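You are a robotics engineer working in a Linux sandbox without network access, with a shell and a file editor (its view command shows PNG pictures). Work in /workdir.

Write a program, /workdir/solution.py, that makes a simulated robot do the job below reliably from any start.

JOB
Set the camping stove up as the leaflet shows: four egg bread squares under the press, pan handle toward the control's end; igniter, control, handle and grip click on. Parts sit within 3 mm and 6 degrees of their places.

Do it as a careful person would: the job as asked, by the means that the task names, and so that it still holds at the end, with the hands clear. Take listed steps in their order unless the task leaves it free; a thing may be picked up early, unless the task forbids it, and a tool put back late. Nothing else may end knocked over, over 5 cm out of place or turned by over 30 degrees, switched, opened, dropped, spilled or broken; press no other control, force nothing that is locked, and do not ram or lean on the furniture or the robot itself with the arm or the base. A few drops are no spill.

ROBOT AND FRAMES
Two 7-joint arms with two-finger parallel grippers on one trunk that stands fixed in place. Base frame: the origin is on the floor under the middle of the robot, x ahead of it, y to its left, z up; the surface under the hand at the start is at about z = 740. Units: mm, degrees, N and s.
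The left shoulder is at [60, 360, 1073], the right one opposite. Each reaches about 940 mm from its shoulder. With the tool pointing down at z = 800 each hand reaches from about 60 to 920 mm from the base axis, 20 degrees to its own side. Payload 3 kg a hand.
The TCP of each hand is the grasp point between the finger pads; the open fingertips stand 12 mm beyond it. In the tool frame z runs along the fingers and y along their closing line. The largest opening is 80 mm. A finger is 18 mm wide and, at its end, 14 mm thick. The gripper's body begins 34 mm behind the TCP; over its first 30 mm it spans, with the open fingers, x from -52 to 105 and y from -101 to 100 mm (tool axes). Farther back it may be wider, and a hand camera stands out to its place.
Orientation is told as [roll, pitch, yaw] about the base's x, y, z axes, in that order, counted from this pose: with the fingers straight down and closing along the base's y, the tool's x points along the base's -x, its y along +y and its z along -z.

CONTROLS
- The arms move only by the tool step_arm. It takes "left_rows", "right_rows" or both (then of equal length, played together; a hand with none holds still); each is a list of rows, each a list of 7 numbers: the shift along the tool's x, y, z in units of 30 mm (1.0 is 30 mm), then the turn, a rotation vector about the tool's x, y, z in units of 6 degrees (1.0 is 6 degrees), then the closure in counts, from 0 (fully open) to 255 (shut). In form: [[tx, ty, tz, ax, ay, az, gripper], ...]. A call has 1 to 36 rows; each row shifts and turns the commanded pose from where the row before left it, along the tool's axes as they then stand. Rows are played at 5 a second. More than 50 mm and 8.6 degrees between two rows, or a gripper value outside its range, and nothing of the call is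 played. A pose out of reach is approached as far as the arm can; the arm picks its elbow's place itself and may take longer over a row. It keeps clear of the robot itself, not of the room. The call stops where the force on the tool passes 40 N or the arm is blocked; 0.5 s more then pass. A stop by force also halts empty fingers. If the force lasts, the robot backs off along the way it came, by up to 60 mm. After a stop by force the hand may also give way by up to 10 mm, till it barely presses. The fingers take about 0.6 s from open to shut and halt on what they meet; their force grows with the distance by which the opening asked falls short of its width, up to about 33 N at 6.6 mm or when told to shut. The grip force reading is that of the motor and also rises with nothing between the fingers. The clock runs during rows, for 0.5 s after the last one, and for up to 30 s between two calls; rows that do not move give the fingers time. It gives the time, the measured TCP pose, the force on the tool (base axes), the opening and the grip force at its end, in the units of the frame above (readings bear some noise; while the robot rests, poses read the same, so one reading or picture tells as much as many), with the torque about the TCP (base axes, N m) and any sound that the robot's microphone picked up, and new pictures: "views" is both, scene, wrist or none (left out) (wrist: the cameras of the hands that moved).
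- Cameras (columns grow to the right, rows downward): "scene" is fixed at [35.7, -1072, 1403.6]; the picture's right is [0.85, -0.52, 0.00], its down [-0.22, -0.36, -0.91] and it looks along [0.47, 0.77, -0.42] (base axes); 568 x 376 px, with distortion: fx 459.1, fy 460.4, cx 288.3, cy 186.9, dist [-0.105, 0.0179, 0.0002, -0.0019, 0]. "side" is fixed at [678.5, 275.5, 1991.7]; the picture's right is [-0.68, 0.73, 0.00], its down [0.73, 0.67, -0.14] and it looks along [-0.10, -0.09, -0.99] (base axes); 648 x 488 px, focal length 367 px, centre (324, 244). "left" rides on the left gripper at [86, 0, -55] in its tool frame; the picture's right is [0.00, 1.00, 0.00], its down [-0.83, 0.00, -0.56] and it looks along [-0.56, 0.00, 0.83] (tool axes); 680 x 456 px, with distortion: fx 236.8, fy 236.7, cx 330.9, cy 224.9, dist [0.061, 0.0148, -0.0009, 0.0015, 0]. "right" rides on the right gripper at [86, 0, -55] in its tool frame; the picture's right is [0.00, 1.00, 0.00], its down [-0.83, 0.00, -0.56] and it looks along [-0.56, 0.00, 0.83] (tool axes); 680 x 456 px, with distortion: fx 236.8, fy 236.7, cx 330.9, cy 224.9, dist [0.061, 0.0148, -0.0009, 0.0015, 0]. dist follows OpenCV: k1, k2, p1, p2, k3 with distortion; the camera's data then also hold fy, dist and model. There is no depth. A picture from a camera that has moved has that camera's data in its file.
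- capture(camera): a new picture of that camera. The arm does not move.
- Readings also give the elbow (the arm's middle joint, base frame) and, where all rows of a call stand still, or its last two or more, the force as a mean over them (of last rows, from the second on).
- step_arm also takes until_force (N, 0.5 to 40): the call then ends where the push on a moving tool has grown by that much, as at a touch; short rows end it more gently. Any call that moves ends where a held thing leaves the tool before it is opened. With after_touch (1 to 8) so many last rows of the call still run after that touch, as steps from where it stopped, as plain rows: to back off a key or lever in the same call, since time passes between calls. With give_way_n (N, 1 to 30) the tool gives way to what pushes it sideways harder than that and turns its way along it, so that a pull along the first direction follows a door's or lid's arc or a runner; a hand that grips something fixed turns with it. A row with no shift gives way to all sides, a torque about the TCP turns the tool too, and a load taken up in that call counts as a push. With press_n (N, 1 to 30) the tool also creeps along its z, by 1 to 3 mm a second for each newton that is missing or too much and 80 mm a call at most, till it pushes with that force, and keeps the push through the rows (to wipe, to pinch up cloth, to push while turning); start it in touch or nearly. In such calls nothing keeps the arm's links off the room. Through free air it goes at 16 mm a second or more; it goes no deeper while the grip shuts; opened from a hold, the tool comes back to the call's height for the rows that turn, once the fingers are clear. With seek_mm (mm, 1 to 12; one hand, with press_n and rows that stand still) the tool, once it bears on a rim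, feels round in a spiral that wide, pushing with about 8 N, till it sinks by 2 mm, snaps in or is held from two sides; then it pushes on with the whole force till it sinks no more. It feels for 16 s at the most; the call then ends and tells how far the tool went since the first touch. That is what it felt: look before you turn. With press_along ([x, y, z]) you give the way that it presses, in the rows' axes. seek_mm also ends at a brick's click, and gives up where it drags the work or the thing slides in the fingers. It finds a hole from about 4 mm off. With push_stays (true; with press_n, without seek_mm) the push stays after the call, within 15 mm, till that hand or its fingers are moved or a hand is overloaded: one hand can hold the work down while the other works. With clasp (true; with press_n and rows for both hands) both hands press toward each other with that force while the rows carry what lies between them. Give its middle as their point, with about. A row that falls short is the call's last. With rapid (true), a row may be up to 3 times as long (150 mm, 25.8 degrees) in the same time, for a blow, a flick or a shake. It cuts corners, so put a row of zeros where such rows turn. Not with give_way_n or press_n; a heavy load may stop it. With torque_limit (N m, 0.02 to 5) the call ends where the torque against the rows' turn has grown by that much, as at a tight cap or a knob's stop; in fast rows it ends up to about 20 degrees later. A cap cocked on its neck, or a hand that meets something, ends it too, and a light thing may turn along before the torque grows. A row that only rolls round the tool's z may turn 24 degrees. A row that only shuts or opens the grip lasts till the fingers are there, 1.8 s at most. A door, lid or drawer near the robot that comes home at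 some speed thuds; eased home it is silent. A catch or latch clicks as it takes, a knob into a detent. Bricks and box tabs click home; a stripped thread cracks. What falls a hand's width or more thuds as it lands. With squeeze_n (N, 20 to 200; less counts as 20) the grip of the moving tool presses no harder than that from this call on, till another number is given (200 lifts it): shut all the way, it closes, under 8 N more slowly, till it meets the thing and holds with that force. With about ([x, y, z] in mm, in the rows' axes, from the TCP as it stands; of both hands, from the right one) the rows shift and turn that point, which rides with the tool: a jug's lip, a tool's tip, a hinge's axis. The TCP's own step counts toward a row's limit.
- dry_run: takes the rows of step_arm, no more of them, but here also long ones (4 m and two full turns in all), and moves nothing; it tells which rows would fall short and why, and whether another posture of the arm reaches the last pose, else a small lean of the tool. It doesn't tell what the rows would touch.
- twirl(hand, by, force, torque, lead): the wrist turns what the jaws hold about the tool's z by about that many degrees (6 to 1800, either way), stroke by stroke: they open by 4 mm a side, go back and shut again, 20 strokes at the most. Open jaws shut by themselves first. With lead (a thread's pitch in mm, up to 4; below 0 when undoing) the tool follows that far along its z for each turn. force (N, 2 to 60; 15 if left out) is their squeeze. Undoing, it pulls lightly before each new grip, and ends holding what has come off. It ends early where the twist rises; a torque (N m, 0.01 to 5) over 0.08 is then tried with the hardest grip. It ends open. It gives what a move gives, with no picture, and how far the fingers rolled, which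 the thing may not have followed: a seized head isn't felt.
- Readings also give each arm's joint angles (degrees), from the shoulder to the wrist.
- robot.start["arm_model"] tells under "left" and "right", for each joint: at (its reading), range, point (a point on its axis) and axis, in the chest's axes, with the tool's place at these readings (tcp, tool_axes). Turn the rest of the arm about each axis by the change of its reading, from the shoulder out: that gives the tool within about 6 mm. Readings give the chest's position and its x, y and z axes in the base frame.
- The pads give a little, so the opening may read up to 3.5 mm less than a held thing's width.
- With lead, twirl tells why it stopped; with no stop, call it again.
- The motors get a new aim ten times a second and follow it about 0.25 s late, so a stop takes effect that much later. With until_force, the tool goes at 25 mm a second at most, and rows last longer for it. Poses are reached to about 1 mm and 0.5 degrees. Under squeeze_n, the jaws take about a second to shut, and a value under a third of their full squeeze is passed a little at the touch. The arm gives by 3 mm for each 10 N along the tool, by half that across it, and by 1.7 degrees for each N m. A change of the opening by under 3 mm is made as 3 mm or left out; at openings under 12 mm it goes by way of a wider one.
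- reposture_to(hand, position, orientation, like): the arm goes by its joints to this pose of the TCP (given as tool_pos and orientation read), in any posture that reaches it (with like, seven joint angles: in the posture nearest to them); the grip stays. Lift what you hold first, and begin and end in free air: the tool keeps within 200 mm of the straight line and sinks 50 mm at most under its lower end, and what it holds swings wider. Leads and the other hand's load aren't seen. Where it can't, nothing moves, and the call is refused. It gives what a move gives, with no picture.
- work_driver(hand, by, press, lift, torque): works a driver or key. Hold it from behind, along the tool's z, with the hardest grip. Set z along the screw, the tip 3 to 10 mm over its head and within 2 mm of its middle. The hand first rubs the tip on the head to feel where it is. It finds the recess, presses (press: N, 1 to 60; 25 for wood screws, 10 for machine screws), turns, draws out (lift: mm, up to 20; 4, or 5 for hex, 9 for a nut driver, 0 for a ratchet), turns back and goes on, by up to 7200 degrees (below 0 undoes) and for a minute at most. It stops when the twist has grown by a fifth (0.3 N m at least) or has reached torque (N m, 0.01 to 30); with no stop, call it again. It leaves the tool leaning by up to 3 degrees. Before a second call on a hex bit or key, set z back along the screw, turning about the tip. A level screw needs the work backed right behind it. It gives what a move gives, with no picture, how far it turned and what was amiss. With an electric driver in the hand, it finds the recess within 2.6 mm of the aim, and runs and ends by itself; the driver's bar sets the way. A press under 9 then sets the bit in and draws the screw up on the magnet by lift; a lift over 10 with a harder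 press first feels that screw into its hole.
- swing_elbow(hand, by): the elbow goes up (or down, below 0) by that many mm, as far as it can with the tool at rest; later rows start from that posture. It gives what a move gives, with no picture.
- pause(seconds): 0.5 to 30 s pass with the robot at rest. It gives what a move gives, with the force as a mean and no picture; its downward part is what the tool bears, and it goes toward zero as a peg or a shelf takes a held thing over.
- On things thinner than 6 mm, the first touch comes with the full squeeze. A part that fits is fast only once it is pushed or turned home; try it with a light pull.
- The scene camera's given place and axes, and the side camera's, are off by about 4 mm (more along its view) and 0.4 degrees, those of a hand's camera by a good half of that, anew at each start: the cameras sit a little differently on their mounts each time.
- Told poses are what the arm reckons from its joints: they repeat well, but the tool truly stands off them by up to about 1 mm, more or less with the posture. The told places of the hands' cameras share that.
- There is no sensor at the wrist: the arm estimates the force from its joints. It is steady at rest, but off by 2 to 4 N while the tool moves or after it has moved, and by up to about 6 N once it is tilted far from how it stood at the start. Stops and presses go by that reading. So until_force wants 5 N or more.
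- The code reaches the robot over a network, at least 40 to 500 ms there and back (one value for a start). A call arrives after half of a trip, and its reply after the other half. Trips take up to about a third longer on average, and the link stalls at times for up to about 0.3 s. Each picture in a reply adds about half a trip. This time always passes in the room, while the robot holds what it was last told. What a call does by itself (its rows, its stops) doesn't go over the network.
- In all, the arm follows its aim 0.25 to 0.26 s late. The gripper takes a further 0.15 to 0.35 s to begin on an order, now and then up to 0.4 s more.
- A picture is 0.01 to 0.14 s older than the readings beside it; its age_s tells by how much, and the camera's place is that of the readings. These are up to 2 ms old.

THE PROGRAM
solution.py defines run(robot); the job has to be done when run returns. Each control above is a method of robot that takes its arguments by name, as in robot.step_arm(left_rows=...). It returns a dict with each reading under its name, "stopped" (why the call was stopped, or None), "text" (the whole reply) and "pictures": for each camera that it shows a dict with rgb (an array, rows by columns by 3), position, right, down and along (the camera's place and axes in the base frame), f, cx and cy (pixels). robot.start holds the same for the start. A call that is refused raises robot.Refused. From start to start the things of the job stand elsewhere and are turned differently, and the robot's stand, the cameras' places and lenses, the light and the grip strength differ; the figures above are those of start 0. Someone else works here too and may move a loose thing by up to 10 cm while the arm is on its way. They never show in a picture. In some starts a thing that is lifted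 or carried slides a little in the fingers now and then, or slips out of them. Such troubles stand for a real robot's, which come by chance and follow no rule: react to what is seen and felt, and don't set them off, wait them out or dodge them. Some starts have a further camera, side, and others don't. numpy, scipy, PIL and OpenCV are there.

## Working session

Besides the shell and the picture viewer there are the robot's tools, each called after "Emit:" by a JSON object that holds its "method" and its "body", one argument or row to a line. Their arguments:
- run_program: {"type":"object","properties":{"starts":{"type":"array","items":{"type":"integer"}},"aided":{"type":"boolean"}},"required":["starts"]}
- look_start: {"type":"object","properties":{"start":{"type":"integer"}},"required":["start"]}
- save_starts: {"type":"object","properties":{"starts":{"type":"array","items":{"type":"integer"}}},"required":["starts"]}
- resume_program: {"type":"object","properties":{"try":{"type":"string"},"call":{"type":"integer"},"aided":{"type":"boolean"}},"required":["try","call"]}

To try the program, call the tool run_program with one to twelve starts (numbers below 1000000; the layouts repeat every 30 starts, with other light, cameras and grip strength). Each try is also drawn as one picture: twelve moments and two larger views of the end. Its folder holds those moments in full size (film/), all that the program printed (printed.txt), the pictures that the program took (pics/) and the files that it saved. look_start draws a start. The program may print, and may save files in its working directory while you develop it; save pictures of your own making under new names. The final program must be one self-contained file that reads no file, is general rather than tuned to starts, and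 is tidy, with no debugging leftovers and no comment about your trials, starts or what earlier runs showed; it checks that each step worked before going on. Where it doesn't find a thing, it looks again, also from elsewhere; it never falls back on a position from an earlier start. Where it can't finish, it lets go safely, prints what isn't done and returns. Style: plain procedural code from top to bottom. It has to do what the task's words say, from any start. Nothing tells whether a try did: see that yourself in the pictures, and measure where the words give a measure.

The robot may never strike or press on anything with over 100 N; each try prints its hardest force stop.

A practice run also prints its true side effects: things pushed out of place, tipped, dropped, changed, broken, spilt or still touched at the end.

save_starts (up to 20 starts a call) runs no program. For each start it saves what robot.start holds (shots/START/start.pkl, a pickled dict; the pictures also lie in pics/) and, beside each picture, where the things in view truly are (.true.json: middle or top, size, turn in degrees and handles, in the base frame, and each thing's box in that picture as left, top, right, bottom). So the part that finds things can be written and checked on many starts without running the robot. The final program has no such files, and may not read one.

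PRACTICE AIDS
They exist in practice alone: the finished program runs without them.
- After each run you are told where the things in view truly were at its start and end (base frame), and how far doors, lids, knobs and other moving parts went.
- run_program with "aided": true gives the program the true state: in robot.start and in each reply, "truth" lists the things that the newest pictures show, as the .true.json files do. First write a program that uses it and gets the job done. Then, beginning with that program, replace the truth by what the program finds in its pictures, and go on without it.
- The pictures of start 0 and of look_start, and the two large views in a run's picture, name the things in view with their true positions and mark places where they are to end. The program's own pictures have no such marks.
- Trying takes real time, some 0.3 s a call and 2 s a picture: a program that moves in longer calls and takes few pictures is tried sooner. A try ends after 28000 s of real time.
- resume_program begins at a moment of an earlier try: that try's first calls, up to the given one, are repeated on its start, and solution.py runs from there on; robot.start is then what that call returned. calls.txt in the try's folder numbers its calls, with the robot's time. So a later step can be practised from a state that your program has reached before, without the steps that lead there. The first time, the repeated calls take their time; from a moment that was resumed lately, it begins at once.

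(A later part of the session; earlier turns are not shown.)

```bash
cd /workdir && cat src/g_job.py src/h_main.py
```

```text
# ---------------------------------------------------------------- handling one part

HOVER = 50 * UP
SOCKETS = CLICKS + ('base', 'ring', 'cover')


def approach(name, hand, at_tool, T):
    """Hovers over at_tool and returns the pose of the part, which was at T, as seen from there."""
    travel(hand, moved(at_tool, HOVER))
    seen = measure(name, T, [look(hand)])
    if seen is None:
        raise RuntimeError('it is no longer where it was')
    return seen


def lower(hand, at_tool, force=7):
    """Goes down to at_tool, feeling its way at the end, and returns how far short of it the tool is."""
    above = tool(hand)[2, 3] - at_tool[2, 3]
    move(hand, moved(at_tool, above * UP), moved(at_tool, min(above, 28) * UP), pace=14)
    move(hand, at_tool, pace=4, until_force=force)
    return tool(hand)[2, 3] - at_tool[2, 3]


def downward(hand, inward=0.19):
    """The way to press, in the tool's axes. The arm yields outward under load; inward makes up for that."""
    radial = unit((tool(hand)[:3, 3] - W['shoulder'][hand]) * [1, 1, 0])
    return (unit(-UP - inward * radial) @ tool(hand)[:3, :3]).tolist()


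def rise(hand, by=HOVER):
    move(hand, moved(tool(hand), by), pace=14)


def squeeze(hand):
    return W['last'][hand + '_grasp_force']


def pinch_softly(hand, width):
    """Closes on a bread just until the jaws feel it, and tells whether they do.

    Jaws that come to rest a millimetre off the opening asked would not stay there, so they then close anew.
    """
    gap = width
    for attempt in range(16):
        set_gap(hand, width + 4 + 0.4 * (attempt % 3))
        set_gap(hand, gap)
        if opening(hand) < gap - 0.7:
            if attempt < 10:
                continue
            set_gap(hand, opening(hand))
        rest(hand, 2)
        first = squeeze(hand)
        rest(hand)
        if first + squeeze(hand) > 1.6:
            return True
        gap = max(gap - 0.45, width - 4)
    return False


def close_on(name, step, source):
    """Grips the part that rests at source, and returns its pose in the tool's frame."""
    hand, gap = step['hand'], step['gap']
    if lower(hand, source @ step['take']) > 2.5:
        raise RuntimeError('the fingers met something on their way down')
    if kind(name) == 'bread':
        felt = pinch_softly(hand, gap)
    else:
        set_gap(hand, 0)
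        felt = squeeze(hand) > 0.5
    if not felt or not 0.5 * gap < opening(hand) < gap + 8:
        raise RuntimeError('the jaws did not close on it')
    # The jaws centre it along their closing line only.
    off = (inverse(tool(hand)) @ source - inverse(step['take']))[:3, 3] * [1, 0, 1]
    return moved(inverse(step['hold']), off)


def take(name, step):
    """Grips a part and lifts it. W['load'] then tells how it sits in the hand."""
    hand, gap = step['hand'], step['gap']
    get_ready(hand, gap + OPEN_BY)
    source = approach(name, hand, step['source'] @ step['take'], step['source'])
    if apart(source, step['source']) > 4 or np.linalg.norm((source - step['source'])[:3, :3]) > 0.3:
        W['things'][name] = source
        return False
    held = close_on(name, step, source)
    W['load'] = dict(hand=hand, name=name, held=held, gap=opening(hand), taken_at=tool(hand),
                     squash=min(opening(hand) / (gap + 0.6), 1) if kind(name) == 'bread' else 1)
    del W['things'][name]
    rise(hand)
    return True


def check_load(view):
    """Makes sure that the part is still in the hand, and measures how it sits there."""
    load = W['load']
    name, T, at_tool = load['name'], view['tool'] @ load['held'], view['tool']
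    wide = radius(name) > 40
    swing = (6, 6, 5) if wide else (0, 0, 0)
    squashed = at_tool @ np.diag([1, load['squash'], 1, 1]) @ load['held']
    firm, firm_support = fit(name, squashed, [view], (4 if wide else 2, 1.2, 1.0, *swing), at_tool)
    slid, slid_support = fit(name, squashed, [view], (12, 1.2, 12, swing[0], 14, swing[2]), at_tool, tries=1500)
    unseen = max(firm_support, slid_support) < CONVINCING[kind(name)]
    if opening(load['hand']) < 0.5 * load['gap'] or (squeeze(load['hand']) < 0.45 and unseen):
        W['load'] = None
        raise RuntimeError('it is no longer in the hand')
    if slid_support > firm_support + 0.15:
        T = slid @ inverse(squashed) @ T
    elif firm_support > CONVINCING[kind(name)] and wide and name != 'handle':
        T = firm
    if name == 'control':
        T = oriented(name, T, [view])
    load['held'] = inverse(at_tool) @ T
    return T


def carry_to(target):
    """Carries the load to just over target and returns what the hand's camera sees there."""
    load = W['load']
    travel(load['hand'], moved(target @ inverse(load['held']), HOVER), carry(load['held'], hull(load['name'], 8)))
    view = look(load['hand'])
    check_load(view)
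    return view


def set_level(target):
    """The tool's pose that puts the load at target; a round part keeps the turn that it has."""
    load = W['load']
    if not PERIOD[kind(load['name'])] and load['name'] != 'control':
        now = inverse(target) @ tool(load['hand']) @ load['held']
        target = target @ flat(0, 0, 0, heading(now[:3, 0]))
    return target @ inverse(load['held'])


def release(at, gap=None):
    load, W['load'] = W['load'], None
    W['things'][load['name']] = at
    set_gap(load['hand'], gap or load['gap'] + 1.6 * LOOSE_BY)
    rise(load['hand'])


def set_down(target):
    """Sets the load down in the open."""
    name, hand = W['load']['name'], W['load']['hand']
    carry_to(target)
    lower(hand, moved(set_level(target), -(0.5 if kind(name) == 'bread' else 4) * UP), 5)
    release(target)
    seen = measure(name, target, [look(hand)], 12)
    if seen is None:
        raise RuntimeError('it did not stay where it was set down')
    W['things'][name] = seen


def drag(name, step):
    """Draws a part that is out of the jaws' reach nearer, with a fingertip on its top."""
    hand, T = step['hand'], W['things'][name]
    back = -20 * step['start'][:3, 2]
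    get_ready(hand, step['gap'])
    seen = W['things'][name] = approach(name, hand, moved(step['start'], back), T)
    if apart(seen, T) > 2:
        return
    start = moved(step['start'], (seen - T)[:3, 3])
    if lower(hand, moved(start, back + 2 * UP)) > 2:
        raise RuntimeError('the fingers met something on their way down')
    move(hand, moved(start, 2 * UP), moved(start, -3 * UP), pace=3, until_force=6)
    strokes = int(np.linalg.norm(step['shift']) / 3) + 1
    stroke = np.r_[step['shift'] @ tool(hand)[:3, :3] / 30 / strokes, 0, 0, 0]
    send(hand, [np.zeros(6)] * 6 + [stroke] * strokes, press_n=4 if kind(name) == 'bread' else 7,
         press_along=downward(hand, 0))
    move(hand, moved(tool(hand), 3 * UP + back), moved(tool(hand), HOVER + back), pace=10)
    seen = measure(name, moved(seen, step['shift']), [look(hand)], 15)
    if seen is None:
        raise RuntimeError('it did not follow the fingers')
    W['things'][name] = seen
# ---------------------------------------------------------------- fitting a part

def sight_carrier(name, view):
    """Measures anew the thing on which a part is centred."""
    carrier, load = SEATS[name][0], W['load']
    known, others = W['things'][carrier], besides(carrier) + ([(name, view['tool'] @ load['held'])] if load else [])
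    for slack in (2.5, 10):
        T = measure(carrier, known, [view], slack, others)
        if T is not None:
            # Past the pan or a bread, little of it shows, so a small change counts only in part.
            trust = 0.35 if kind(name) in ('pan', 'bread') and apart(T, known) < 2.5 else 1
            return update(carrier, known + trust * (T - known))
    raise RuntimeError(f'the {carrier} is no longer where it was')


def hold_pan_down(hand, at_tool):
    """The other hand leans on the pan, which the push on its tab would tip."""
    spot = brace(hand, at_tool, obstacles(W['things']))
    if spot is None:
        raise RuntimeError('the other hand has no room to hold the pan')
    set_gap(partner(hand), 0)
    travel(partner(hand), moved(spot, HOVER))
    if lower(partner(hand), moved(spot, -2 * UP), 6) > 8:
        raise RuntimeError('the other hand did not reach the floor of the pan')
    rest(partner(hand), 6, press_n=20, press_along=downward(partner(hand)), push_stays=True)


def push_home(name, hand, at_tool):
    """Lowers a part into its socket, feeling for it if need be, and presses until it clicks if it should."""
    W['clicked'] = False
    if lower(hand, moved(at_tool, -2 * UP), 6) > 5.3:
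        rest(hand, 3, press_n=12, press_along=downward(hand, 0), seek_mm=5)
    if tool(hand)[2, 3] - at_tool[2, 3] > 3.3 and not W['clicked']:
        raise RuntimeError('it did not go into its place')
    for force in (10, 15, 20, 25, 30) if name in CLICKS else ():
        if not W['clicked']:
            rest(hand, 6, press_n=force, press_along=downward(hand))
    if name in CLICKS and not W['clicked']:
        raise RuntimeError('it did not click')


def misfit(name):
    """A part's shift from its seat, in the seat's axes, and its turn."""
    miss = inverse(seat(name)) @ W['things'][name]
    period = 360 if name == 'control' else PERIOD[kind(name)]
    return miss[:2, 3], wrap(heading(miss[:3, 0]), period) if period else 0.0


def rise_over(T, hand):
    """Takes the camera straight above T, from where the errors of a part's edges cancel."""
    leans = [(yaw, pitch) for yaw in (-90, 90, 0, 180) for pitch in (20, 12, 28)]
    poses = np.array([T @ pose(230 * UP - attitude(*lean) @ LENS, attitude(*lean)) for lean in leans])
    cost = (np.linalg.norm(poses - tool(hand), axis=(1, 2)) + 1000 * (posture(hand, poses)[0] < 5)
            + [400 * (yaw % 180 == 0) + 25 * abs(pitch - 20) for yaw, pitch in leans])
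    travel(hand, poses[np.argmin(cost)])


def inspect(name, hand):
    """Measures a part that has been let go of, and what it is centred on."""
    if name in ('pan', 'press'):
        rise_over(W['things'][name], hand)
    view = look(hand)
    sight_carrier(name, view)
    seen = measure(name, W['things'][name], [view])
    if seen is None:
        raise RuntimeError('it is not where it was put')
    update(name, seen)


def reseat(name, aim):
    """Lifts a part by a hair, sets it down at aim and returns the hand that did it."""
    step = plan(name, W['things'], aim)
    if step is None or not step['final']:
        raise RuntimeError('no hand can get at it')
    hand, start = step['hand'], step['source'] @ step['take']
    if not PERIOD[name]:
        aim = pose(aim[:3, 3], W['things'][name][:3, :3])
    turned = variants(name, aim)
    aim = turned[np.argmin(np.linalg.norm(turned - step['source'], axis=(1, 2)))]
    get_ready(hand, step['gap'] + OPEN_BY)
    travel(hand, moved(start, HOVER))
    end = aim @ inverse(close_on(name, step, step['source']))
    move(hand, moved(start, 6 * UP), moved(end, 6 * UP), pace=2)
    move(hand, moved(end, -1.5 * UP), pace=2, until_force=6)
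    set_gap(hand, opening(hand) + 1.6 * LOOSE_BY)
    update(name, aim @ inverse(step['source']) @ W['things'][name])
    rise(hand)
    return hand


def nudge(name, hand, outward):
    """Pushes a bread out to its place with one pad, while the other finger hangs outside the pan."""
    place = seat(name)
    along = place[:3, :3] @ outward
    near_face = (carry(inverse(place) @ W['things'][name], hull(name)) @ outward).min()
    end = place[:3, 3] + (39.4 - SHAPES['bread'][0]['a']) * along + 19 * UP
    poses = np.array([pose(end, attitude(heading(along) + yaw, pitch)) for yaw in (-90, 90) for pitch in (0, 10, -10)])
    joints, links, body, _ = rooms(hand, poses, obstacles(W['things']), finger_points(80, 80)).T
    cost = np.linalg.norm(poses[:, :3, :3] - tool(hand)[:3, :3], axis=(1, 2)) + 30 * poses[:, 2, 2]
    cost[(joints < 2) | (links < 0) | (body < 5)] = np.inf
    if not np.isfinite(cost).any():
        raise RuntimeError('the hand has no room to push it into place')
    end = poses[np.argmin(cost)]
    start = moved(end, (near_face + SHAPES['bread'][0]['a'] - 2.5) * along)
    set_gap(hand, 80)
    travel(hand, moved(start, HOVER))
    if lower(hand, start, 5) > 2:
        raise RuntimeError('the fingers met something on their way down')
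    move(hand, end, pace=1.5)
    move(hand, moved(end, -3 * along), moved(end, HOVER - 3 * along), pace=10)
    W['things'][name] = moved(W['things'][name], ((place - W['things'][name])[:3, 3] @ along) * along)
    inspect(name, hand)


def draw_back(name, hand):
    """Slides a bread that lies too far out back to its place, with the shut fingers on its top."""
    T, R = W['things'][name], attitude(state_of(hand, tool(hand))[5])
    start = pose(T[:3, 3] + height(name) * UP - fingertip(R, 0), R)
    drag(name, dict(hand=hand, gap=0, start=start, shift=(seat(name) - T)[:3, 3] * [1, 1, 0]))


def square_bread(name, hand):
    outward = np.sign(SEATS[name][1][:2])
    for _ in range(5):
        shift, angle = misfit(name)
        axis = np.argmin(shift * outward)
        if (shift * outward)[axis] < -1.5 or abs(angle) > 3:
            nudge(name, hand, np.eye(3)[axis] * outward[axis])
        elif np.linalg.norm(shift) > 2.2:
            draw_back(name, hand)
        else:
            return


def sits_within(name, slack, twist):
    shift, angle = misfit(name)
    return np.linalg.norm(shift) < slack and abs(angle) < twist


def square_up(name, slack, twist):
    """Sets a part down anew while it sits off its place, each time allowing for the last miss."""
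    allowance = np.zeros(3)
    for attempt in range(3):
        if sits_within(name, slack + 0.2 * attempt, twist * (1 + 0.2 * attempt)):
            return
        inspect(name, reseat(name, seat(name) @ flat(*allowance[:2], 0, allowance[2])))
        allowance -= 0.5 * np.hstack(misfit(name))


def install(name, step):
    """Puts the load in its place, lets go and tells whether it sits well."""
    hand, part = step['hand'], kind(name)
    offset = inverse(seat(name)) @ step['target']
    if part == 'bread':
        # A finger doesn't fit between a bread in its place and the wall, so it is set down short of it.
        closing = np.abs((offset @ step['hold'])[:3, 1]).round()
        offset = moved(offset, -(0.6 + 3.9 * closing) * np.sign(SEATS[name][1]) * [1, 1, 0])
    sight_carrier(name, carry_to(seat(name) @ offset))
    at_tool = set_level(seat(name) @ offset)
    if part == 'handle':
        hold_pan_down(hand, at_tool)
        view = look(hand)
        check_load(view)
        sight_carrier(name, view)
        at_tool = set_level(seat(name) @ offset)
    if part in SOCKETS:
        push_home(name, hand, at_tool)
    elif lower(hand, moved(at_tool, -(0.3 if part == 'bread' else 3) * UP), 5) > 7:
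        raise RuntimeError('it met something on its way down')
    release(seat(name) @ offset, WIDTH[part] + 4.5 if part == 'bread' else None)
    if part in CLICKS:
        W['fitted'].append(name)
    if part == 'handle':
        rise(partner(hand))
        park(partner(hand))
    if part in ('handle', 'grip'):
        # The push may have shifted what it went onto; the long handle also needs the pan well in line.
        inspect(SEATS[name][0], hand)
        square_up(SEATS[name][0], *dict(handle=(1.6, 0.7), grip=(1.8, 3))[name])
    if part in CLICKS:
        return
    inspect(name, hand)
    if part == 'bread':
        square_bread(name, hand)
    elif sits_within(name, 6, 10):
        square_up(name, *dict(press=(1.6, 2), pan=(1.9, 2)).get(name, (2, 3.5)))
    if sits_within(name, 2.6, 5):
        W['fitted'].append(name)


# ---------------------------------------------------------------- the job

def pick_bread(name):
    """Gives the name of the next bread to the loose one that is easiest to fetch."""
    things = W['things']
    loose = [other for other in things if kind(other) == 'bread' and other not in W['fitted']]
    steps = [plan(other, things, seat(name)) for other in loose]
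    inside_pan = [things[other][2, 3] > TABLE + 80 for other in loose]
    if loose:
        best = loose[np.argmin([(step['cost'] if step else 999) - 1000 * there for step, there in zip(steps, inside_pan)])]
        T = things.pop(best)
        if name in things:
            things[best] = things[name]
        things[name] = T


def advance(name):
    """Makes the next move with a part and tells whether it is in its place."""
    if name in W['fitted']:
        return True
    if kind(name) == 'bread':
        pick_bread(name)
    if name not in W['things'] or 'stove' not in W['fitted']:
        raise RuntimeError('it is nowhere to be seen')
    if not shift_part(name):
        raise RuntimeError('no hand can get at it')
    return name in W['fitted']


def shift_part(name, avoid=None):
    """Makes the best move with a part: to its place, to a layover or just nearer. False if there is none."""
    step = plan(name, W['things'], seat(name), avoid)
    if step is None:
        step = plan_drag(name, W['things']) if W['things'][name][2, 3] < TABLE + 20 else None
        if step is not None:
            drag(name, step)
        return step is not None
    W['trying'] = [(step['hand'], step['source'] @ step['take']), (step['hand'], step['target'] @ step['hold'])]
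    if take(name, step):
        if step['final']:
            install(name, step)
        else:
            set_down(step['target'])
    return True


def make_way(_):
    """Moves a part into the open that the growing stove would shut in; tells whether none is left."""
    later = dict(W['things'])
    finished = {name: seat(name) for name in SEATS}
    for name in SEATS:
        if name in later and name not in W['fitted'] and kind(name) in ('handle', 'bread', 'press', 'grip'):
            step = plan(name, later, seat(name))
            if (step is None or not step['final']) and shift_part(name, obstacles(finished)):
                return False
        later[name] = finished[name]
    return True


def let_go():
    """Lifts both hands clear, and sets what one still holds back down where it was taken."""
    load = W['load']
    for hand in SIDE:
        if tool(hand)[2, 3] < 960:
            if not load or load['hand'] != hand:
                set_gap(hand, opening(hand) + 1.6 * LOOSE_BY)
            rise(hand, min(960 - tool(hand)[2, 3], 50) * UP)
    if load and W['load']:
        hand = load['hand']
        park(partner(hand))
        travel(hand, moved(load['taken_at'], HOVER), carry(load['held'], hull(load['name'], 8)))
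        lower(hand, load['taken_at'], 5)
        release(load['taken_at'] @ load['held'])


def persist(action, name, moves):
    """Repeats an action until it is done. After any trouble the hands let go and the table is mapped anew."""
    W['failed'] = []
    for _ in range(moves):
        W['trying'] = []
        try:
            if W['unsure']:
                let_go()
                survey()
                W['unsure'] = False
            if action(name):
                return True
        except RuntimeError as trouble:
            print(f'{name}: {trouble}')
            W['failed'] += W['trying']
            W['unsure'] = True
    return False


def withdraw(_):
    for hand in SIDE:
        park(hand)
    return True


def run(robot):
    begin(robot)
    for name in SEATS:
        if name in ('bowl', 'stand'):
            persist(make_way, 'making way', 12)
        if not persist(advance, name, 12):
            break
    persist(withdraw, 'withdrawing', 3)
    left = [name for name in SEATS if name not in W['fitted']]
    print('Not done: ' + ', '.join(left) if left else 'The stove is set up.')
```

```bash
cd /workdir && cat dev/hook.py dev/off.py dev/lg.py tmp/v1.py dev/build.py; cat tmp/x2.py; cat tmp/p1.py; nproc
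```

```text
# ---- dev logging
import sys,pickle,time,traceback
np.set_printoptions(suppress=True,precision=1,linewidth=200)
_LOG=open('log.txt','w',buffering=1); _N=[0]
_NAMES={'camping stove':'stove','drip bowl':'bowl','burner base':'base','flame ring':'ring','flame cover':'cover','pot stand':'stand','griddle pan':'pan','egg bread square':'bread','bread press':'press','igniter':'igniter','gas control':'control','griddle handle':'handle','press grip':'grip'}
_print=print
def print(*a): _print(*a); log('PRINT',*a)
def log(*a): _print(f"{W.get('last',{}).get('t',0):6.1f}",*a,file=_LOG)
def _true(name,T=None):
    tr=W['last'].get('truth') or []
    if isinstance(tr,dict): tr=tr['things']
    c=[t for t in tr if _NAMES.get(t['name'])==kind(name)]
    if not c: return ''
    if T is None: return str([(t['centre'],t['yaw'],t['tilt'],t['foot_top_z']) for t in c])
    m=carry(T,vec(*{'stove':(0,7,0),'pan':(16.5,0,0),'handle':(51.5,0,0),'igniter':(0,0,12)}.get(name,(0,0,0))))
    t=min(c,key=lambda t:np.linalg.norm(m[:2]-t['centre'][:2])); per=360 if name=='control' else PERIOD[kind(name)]
    return f"| err {m[:2]-t['centre'][:2]} z {T[2,3]-t['foot_top_z'][0]:.1f} yaw {wrap(heading(T[:3,0])-t['yaw'],per) if per else 0:.1f} truetilt {t['tilt']}"
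def _p(T): return f"{T[:3,3]} y{heading(T[:3,0]):.1f} t{tilt(T):.1f}"
def _wrap(name,after):
    f=globals()[name]
    def g(*a,**k):
        r=f(*a,**k); after(r,*a,**k); return r
    globals()[name]=g
_send=send
def send(hand,rows,**o):
    try: return _send(hand,rows,**o)
    finally:
        r=W['last']
        if o or r['stopped'] or r.get('heard') or len(rows)==1: log('   ',hand[0],len(rows),{k:v for k,v in o.items() if k!='press_along'} or '',r[hand+'_tool_pos'],'F',r[hand+'_force'],'gap',r[hand+'_finger_gap'],r[hand+'_grasp_force'],f"el{np.linalg.norm(r[hand+'_elbow']-posture(hand,tool(hand)[None])[2][0,-1]):.0f}",r.get('heard') or '',str(r['stopped'] or '')[:110])
def _look(v,hand):
    _N[0]+=1; v['n']=_N[0]; pickle.dump(dict({k:v[k] for k in('f','fy','cx','cy','dist','at','tool','hand')},jpg=cv2.imencode('.jpg',v['rgb'],[1,95])[1],gap=opening(hand),things=dict(W['things']),load=W['load'],truth=W['last'].get('truth')),open(f'v{_N[0]:03d}.pkl','wb'))
_wrap('look',_look)
def _fit(r,name,T,views,span,*a,**k):
    if not _SURV[0]: log('  fit',name,'v',[v.get('n') for v in views],f's={r[1]:.2f}','d',r[0][:3,3]-T[:3,3],Rotation.from_matrix(r[0][:3,:3]@T[:3,:3].T).as_rotvec(degrees=True),_true(name,r[0]))
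_wrap('fit',_fit)
_wrap('inspect',lambda r,name,hand: log('MISFIT',name,*np.round(np.hstack(misfit(name)),1)))
_cl=check_load
def check_load(view):
    ld=W['load']; before=ld['held'].copy(); log('  load',ld['name'],'prior',_true(ld['name'],view['tool']@before),'gap',opening(ld['hand'])); return _cl(view)
def _plan(r,name,things,*a,**k):
    if things is W['things']: log('PLAN',name,r and (r['hand'],'final' if r['final'] else 'layover',f"c{r['cost']:.1f}",'take',state_of(r['hand'],r['source']@r['take']),'put',state_of(r['hand'],r['target']@r['hold'])))
_wrap('plan',_plan)
_wrap('plan_drag',lambda r,name,things: log('DRAG',name,r and (r['hand'],state_of(r['hand'],r['start']),r['shift'])))
_le=lift_elbow
def lift_elbow(hand):
    el=lambda: round(np.linalg.norm(W['last'][hand+'_elbow']-posture(hand,tool(hand)[None])[2][0,-1])); a=el(); y=W['last'][hand+'_elbow'][1]; j=W['last'][hand+'_joint angles'][2]; p=tool(hand); _le(hand)
    if a>35 or j!=W['last'][hand+'_joint angles'][2]: log('REPOSTURE',hand,a,el(),'j3',j,W['last'][hand+'_joint angles'][2],'moved',round(np.linalg.norm((tool(hand)-p)[:3,3]),1),'y',y,tool(hand)[:3,3].round(),W['last']['stopped'] or '')
_wrap('oriented',lambda r,n,T,vs: n=='igniter' and tilt(T)>45 and log('   pin','same' if r is T else 'FLIPPED',[(round(float(pin_contrast(v,r)),2),round(float(pin_contrast(v,r@pose(24*UP,turn([180,0,0])))),2)) for v in best_views(vs,T)]))
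_S=[0]
def _survey(r):
    _S[0]+=1
    log('SURVEY missing',[n for n in SEATS if n not in W['things']],'; '.join(f'{n} {T[:2,3].round()}' for n,T in W['things'].items() if n not in W['fitted'][1:]))
    pickle.dump({k:W[k] for k in('room','walls','things','fitted','lens','shoulder')},open(f'w{_N[0]:03d}.pkl','wb'))
_wrap('survey',_survey)
_sv=survey
def survey():
    if _S[0]>=MAX_SURVEYS: raise SystemError('too many surveys')
    _SURV[0]=1
    try: _sv()
    finally: _SURV[0]=0
_SURV=[0]
MAX_SURVEYS=4
if 'run' in globals():
    _run=run
    def run(robot):
        t0=time.time()
        try: _run(robot)
        except SystemError: print('gave up (dev limit)')
        except Exception: log(traceback.format_exc()); raise
        finally: log('END real',round(time.time()-t0),'cpu',round(time.process_time()))
def _judge():
    if not W['last'].get('truth'): return
    seen={}
    for cam in('scene','side'):
        try: tr=W['robot'].capture(camera=cam)['truth']
        except Exception: continue
        for t in (tr['things'] if isinstance(tr,dict) else tr):
            if t['name'] in _NAMES: seen[t['name'],tuple(t['centre'])]=t
    P=[]
    for t in seen.values():
        n=_NAMES[t['name']]; P.append((n,flat(*(vec(*t['centre'])-spin(t['yaw'])@{'stove':(0,7,0),'pan':(16.5,0,0),'handle':(51.5,0,0)}.get(n,(0,0,0))),t['yaw']),t['tilt']))
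    S=next(T for n,T,_ in P if n=='stove'); Z=dict(bowl=805,base=813,ring=825,cover=833,stand=824,pan=864,bread=861,press=887,igniter=814,control=809,handle=878,grip=905); out=[]
    for n,T,ti in P:
        if n=='stove': continue
        m=inverse(S)@T; xy=m[:2,3]-dict(igniter=(-30,-40),control=(88,-55),handle=(70,0)).get(n,(-30,0))
        if n=='bread': xy=abs(xy)-37.6
        per=360 if n=='control' else PERIOD[n]; a=wrap(heading(m[:3,0]),per) if per else 0
        out.append(f"{n} {np.hypot(*xy):.1f}"+(f"/{a:.0f}" if per else '')+(f" dz{T[2,3]-Z[n]:.0f}" if abs(T[2,3]-Z[n])>1 else '')+(f" tilt{ti}" if ti>1 else ''))
    print('TRUE MISFIT',', '.join(out))
if 'run' in globals():
    _run2=run
    def run(robot):
        _run2(robot); _judge()
MAX_SURVEYS=5
# offline helpers: exec the src modules, load survey data
import glob,pickle,sys,time,json,warnings
warnings.simplefilter('ignore')
for f in sorted(glob.glob('/workdir/src/[a-z]_*.py')): exec(compile(open(f).read(),f,'exec'))
np.set_printoptions(suppress=True,precision=2,linewidth=170)
L=lambda f:pickle.load(open(f,'rb'))
NAMES={'camping stove':'stove','drip bowl':'bowl','burner base':'base','flame ring':'ring','flame cover':'cover','pot stand':'stand','griddle pan':'pan','egg bread square':'bread','bread press':'press','igniter':'igniter','gas control':'control','griddle handle':'handle','press grip':'grip'}
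def true_pose(t):
    n=NAMES[t['name']]; off={'stove':(0,7,0),'pan':(16.5,0,0),'handle':(51.5,0,0)}.get(n,(0,0,0)); p=np.array(t['centre'],float)-spin(t['yaw'])@off; p[2]=t['foot_top_z'][0]
    return n,flat(*p,t['yaw'])
def truth_of(s):
    things={}
    for f in glob.glob(f'/workdir/shots/{s}/pics/*.true.json'):
        for t in json.load(open(f))['things']: things[(t['name'],tuple(t['centre']))]=t
    return [true_pose(t) for t in things.values() if t['name'] in NAMES]
def tool_of(r,h): return pose(r[h+'_tool_pos'],Rotation.from_euler('xyz',r[h+'_orientation'],degrees=True).as_matrix()@DOWN)
def cal_start(s):
    d=L(f'/workdir/shots/{s}/start.pkl'); W['lens']={}
    for h in SIDE: calibrate(h,d['pictures'][h],tool_of(d,h),d[h+'_finger_gap'])
    return d
def old_view(f,h=None):
    p=L(f); h=p.get('hand',h); at=pose(p['position'],np.c_[p['right'],p['down'],p['along']])
    if 'tool' in p: T=pose(*p['tool'])
    else: T=at@inverse(pose(LENS,np.c_[[0,1,0],[-.82646,0,-.563],[-.563,0,.82646]]))
    v=make_view(p,h,T,p.get('gap',80)); v['name']=f.split('/')[-1][:-4]; return v
def overlay(name,T,view,size=300,others=()):
    P=visible_edges(name,T,view,others)[0]
    u=project(view,carry(T,hull(name))); u=np.clip(u,0,[680,456]); lo=u.min(0);hi=u.max(0); c=(lo+hi)/2; k=size/(max(hi-lo)*1.2+10)
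    im=cv2.warpAffine((255*(view['rgb'][:,:,::-1]/255)**.7).astype(np.uint8),np.array([[k,0,size/2-k*c[0]],[0,k,size/2-k*c[1]]]),(size,size),flags=cv2.INTER_CUBIC)
    for q in project(view,P): cv2.circle(im,tuple(int(a) for a in (k*(q-c)+size/2)*16),14,(0,0,255) if kind(name)!='grip' else (0,255,0),-1,cv2.LINE_AA,4)
    return np.ascontiguousarray(im[::-1,::-1])
def sheet(T,out='/workdir/tmp/a.png',cols=5):
    T=list(T)
    while len(T)%cols: T.append(T[0]*0)
    cv2.imwrite(out,np.vstack([np.hstack(T[i:i+cols]) for i in range(0,len(T),cols)]))
def loopfit(name,groups):
    """groups: [(T,views,span)], prints corrected (half size, z) of each edge loop"""
    keys=[(k,e) for k,s in enumerate(SHAPES[name]) for e in s['edges'] if e!='s']; nk=len(keys); x=np.zeros(2*nk+6*len(groups))
    def geo(k,e):
        s=SHAPES[name][k]; return {'t':(s['z1'],0),'b':(s['z0'],s['flare']),'i':(s['z1'],s['wall']),'u':(s['z0'],s['wall'])}[e]
    for reach in (3,2,1.5,1.5,1.5):
        pri=np.r_[np.full(2*nk,1/2**2),np.concatenate([1/np.maximum(np.array(g[2],float),1e-3)**2 for g in groups])]; H=np.diag(pri); b=-pri*x; cnt=np.zeros(nk)
        for gi,(T,views,span) in enumerate(groups):
            o=2*nk+6*gi
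            for v in views:
                for n,(k,e) in enumerate(keys):
                    P,Tn=loop(SHAPES[name][k],*geo(k,e),1.5); N=np.cross(Tn,UP); eye=v['at'][:3,3]
                    ok=in_sight(v,carry(T,P))&~hidden(carry(T,P),eye,[(name,T)])
                    if ok.sum()<3: continue
                    P,Tn,N=P[ok],Tn[ok],N[ok]
                    def f(x): 
                        D=nudges(x[None,o:o+6],pose(T[:3,3])); u,nn=trace(v,(carry(T,P+x[2*n]*N+x[2*n+1]*UP),Tn@T[:3,:3].T),D); return u[0],nn[0]
                    u,nn=f(x); m,fo=nearest_edges(v,u,nn,reach); J=np.zeros((len(x),len(u)))
                    for j in [2*n,2*n+1,*range(o,o+6)]: J[j]=((f(x+1e-3*np.eye(len(x))[j])[0]-u)*nn).sum(1)/1e-3
                    w=fo/(1+(m/(.4*reach))**2); H+=(J*w)@J.T; b+=(J*w)@m; cnt[n]+=w.sum()/len(groups)
        x+=np.linalg.solve(H,b)
    for n,(k,e) in enumerate(keys[:8]):
        z,ins=geo(k,e); print(f'   {name} solid {k} {e}: b={SHAPES[name][k]["b"]-ins+x[2*n]:.2f} z={z+x[2*n+1]:.2f} (d {x[2*n]:+.2f} {x[2*n+1]:+.2f}) n={cnt[n]:.0f}')
def run_view(run,n):
    r,_,st=str(run).partition('_'); d=L(glob.glob(f'/workdir/runs/{int(r):03d}_start{st or "*"}/v{n:03d}.pkl')[0]); d['rgb']=cv2.imdecode(d['jpg'],1)
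    W.setdefault('lens',{})[d['hand']]=inverse(d['tool'])@d['at']
    v=make_view(d,d['hand'],d['tool'],d['gap']); v.update(things=d['things'],load=d['load'],truth=d['truth'],n=n); return v
def crop(view,p,half=25,size=300,gamma=.7):
    c=project(view,np.array(p,float)); k=size/(2*half*view['f']/((np.array(p)-view['at'][:3,3])@view['at'][:3,2]))
    im=cv2.warpAffine((255*(view['rgb'][:,:,::-1]/255)**gamma).astype(np.uint8),np.array([[k,0,size/2-k*c[0]],[0,k,size/2-k*c[1]]]),(size,size),flags=cv2.INTER_CUBIC)
    return np.ascontiguousarray(im[::-1,::-1])
def whole(view,things,scale=.62):
    im=(255*(view['rgb'][:,:,::-1]/255)**.7).astype(np.uint8)
    for n,T in things:
        for q in project(view,visible_edges(n,T,view,[o for o in things if o[0]!=n])[0]): cv2.circle(im,tuple(int(a) for a in q*16),16,(0,0,255),-1,cv2.LINE_AA,4)
    return cv2.resize(np.ascontiguousarray(im[::-1,::-1]),None,fx=scale,fy=scale,interpolation=cv2.INTER_AREA)
def truths(v):
    tr=v['truth']; tr=tr['things'] if isinstance(tr,dict) else tr
    return [true_pose(t) for t in tr if t['name'] in NAMES]
def shapefit(name,make,x0,groups,prior=1.5):
    """groups: [(T,views,span,others)]; make(x)->shape list"""
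    nk=len(x0); x=np.r_[x0,np.zeros(6*len(groups))].astype(float); xin=x.copy()
    for reach in (3,2,1.5,1.5,1.5,1.5):
        pri=np.r_[np.full(nk,1/prior**2),np.concatenate([1/np.maximum(np.array(g[2],float),1e-3)**2 for g in groups])]; H=np.diag(pri); b=-pri*(x-xin); res=[]
        for gi,(T,views,span,others) in enumerate(groups):
            o=nk+6*gi
            for v in views:
                eye=v['at'][:3,3]
                def f(x,ok=None):
                    SHAPES[name]=make(x[:nk]); P,Tn=outline(name,carry(inverse(T),eye)); P=carry(T,P); Tn=Tn@T[:3,:3].T
                    if ok is None: return in_sight(v,P)&~hidden(P,eye,[(name,T),*others])
                    u,nn=trace(v,(P[ok],Tn[ok]),nudges(x[None,o:o+6],pose(T[:3,3]))); return u[0],nn[0]
                ok=f(x)
                if ok.sum()<5: continue
                u,nn=f(x,ok); m,fo=nearest_edges(v,u,nn,reach); J=np.zeros((len(x),len(u)))
                for j in [*range(nk),*range(o,o+6)]: J[j]=((f(x+1e-5*np.eye(len(x))[j],ok)[0]-u)*nn).sum(1)/1e-5
                w=fo/(1+(m/(.4*reach))**2); H+=(J*w)@J.T; b+=(J*w)@m; res.append(np.mean(w))
        x+=np.linalg.solve(H,b)
    SHAPES[name]=make(x[:nk]); print(name,x[:nk],'+-',np.sqrt(np.diag(np.linalg.inv(H)))[:nk],'inl',round(np.mean(res),2)); return x[:nk],x[nk:].reshape(-1,6)
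import sys,glob,re
r,_,st=sys.argv[1].partition('_'); f=glob.glob(f'/workdir/runs/{int(r):03d}_start{st or "*"}/log.txt')[0]; a=float(sys.argv[2]) if len(sys.argv)>2 else 0; b=float(sys.argv[3]) if len(sys.argv)>3 else 1e9; pat=sys.argv[4] if len(sys.argv)>4 else ''
for l in open(f):
    try: t=float(l.split()[0])
    except Exception: print(l.rstrip()); continue
    if not a<=t<=b or not re.search(pat,l): continue
    if not pat and (re.search(r'^\s*\S+\s+[lr] 1  \[',l) and re.search(r' 0\.[0-3] el',l) or 'REPOSTURE' in l): continue
    l=re.sub(r'stopped in row (\d+) \((left|right) hand\): the force on the tool changed.*','TOUCH',l)
    l=re.sub(r"array|'|until_force|truetilt|\(|\)|,",'',l); l=re.sub(r'-?0\. ','0 ',l); l=re.sub(r' +',' ',l).replace('[ ','[').replace(' ]',']').replace('-0.]','0]').replace('[0 0 0.]','0').replace('[0 0 0]','0')
    if 'SURVEY' in l and len(sys.argv)<6: l=l[:l.index(']')+1]
    print(l.strip()[:210])
exec(open('/workdir/dev/off.py').read())
run=sys.argv[1]; S=[]
for a in sys.argv[2:]:
    n,*names=a.split(','); v=run_view(run,int(n)); th=dict(v['things'])
    if v['load']: th[v['load']['name']]=v['tool']@v['load']['held']
    S.append(whole(v,[(k,T) for k,T in th.items() if kind(k) in names]))
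sheet(S,cols=3)
import glob,sys
parts=[open(f).read().strip('\n') for f in sorted(glob.glob('/workdir/src/[a-z]_*.py'))]
text='\n\n\n'.join(parts)+'\n'
for extra in sys.argv[1:]: text+='\n\n'+open(extra).read()
open('/workdir/solution.py','w').write(text); compile(text,'solution.py','exec'); print(len(text.splitlines()),'lines')
def run(robot):
    begin(robot); survey(); k=0
    for name in ('bread 1','bread 2','bread 3','bread 4'):
        step=plan(name,W['things'],seat(name))
        if step is None or step['gap']>60: continue
        hand=step['hand']; get_ready(hand,66); src=approach(name,hand,step['source']@step['take'],step['source'])
        lower(hand,src@step['take'])
        for trial in range(18):
            asked=(48.6,48.3)[trial%2]; delta=(0.6,0.9,None)[trial//2%3]
            set_gap(hand,52.6); pre=opening(hand); set_gap(hand,asked); out=f'{name} {hand[0]} pre {pre} ask {asked}: {opening(hand)}/{squeeze(hand)}'
            if opening(hand)<asked-0.7:
                out+=f' d{delta}'
                if delta: set_gap(hand,opening(hand)+delta); out+=f' [{80*(1-W["closure"][hand]/255):.1f}] {opening(hand)}/{squeeze(hand)}'
            for _ in range(4): rest(hand,2); out+=f' {opening(hand)}/{squeeze(hand)}'
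            log('T',out)
        set_gap(hand,66); rise(hand)
_judge=lambda:0
exec(open('/workdir/dev/off.py').read())
d=L('shots/0/start.pkl'); W['shoulder']={h:np.array(d['arm_model'][h]['point'][0])+d['chest position'] for h in SIDE}
import os
def take(name,step):
    global line,cur; line+=f" {name[:4]}{name[-1] if ' ' in name else ''}"+f"[{step['hand'][0]} t{180-tilt(step['source']@step['take']):.0f} c{step['cost']:.0f}]"*int(step['cost']>7); cur=name; return True
def set_down(T): W['things'][cur]=T
def install(name,step): W['things'][name]=step['target']; W['fitted'].append(name)
def drag(name,p):
    global line; line+=f' DRAG {name} {p["shift"].round()}'; W['things'][name]=moved(W['things'][name],p['shift'])
def survey(): pass
def let_go(): pass
for s in map(int,sys.argv[1:]):
    W['room'],W['things']=L(f'tmp/world{s}.pkl'); W['fitted']=['stove']; W['unsure']=False; t0=time.time(); line=f'{s}:'
    for name in SEATS:
        if name in ('bowl','stand'): line+=' {'; persist(make_way,'w',12); line+=' }'
        if not persist(advance,name,4): line+=' FAILED'; break
    print(line,f'{time.time()-t0:.0f}s')
2
```

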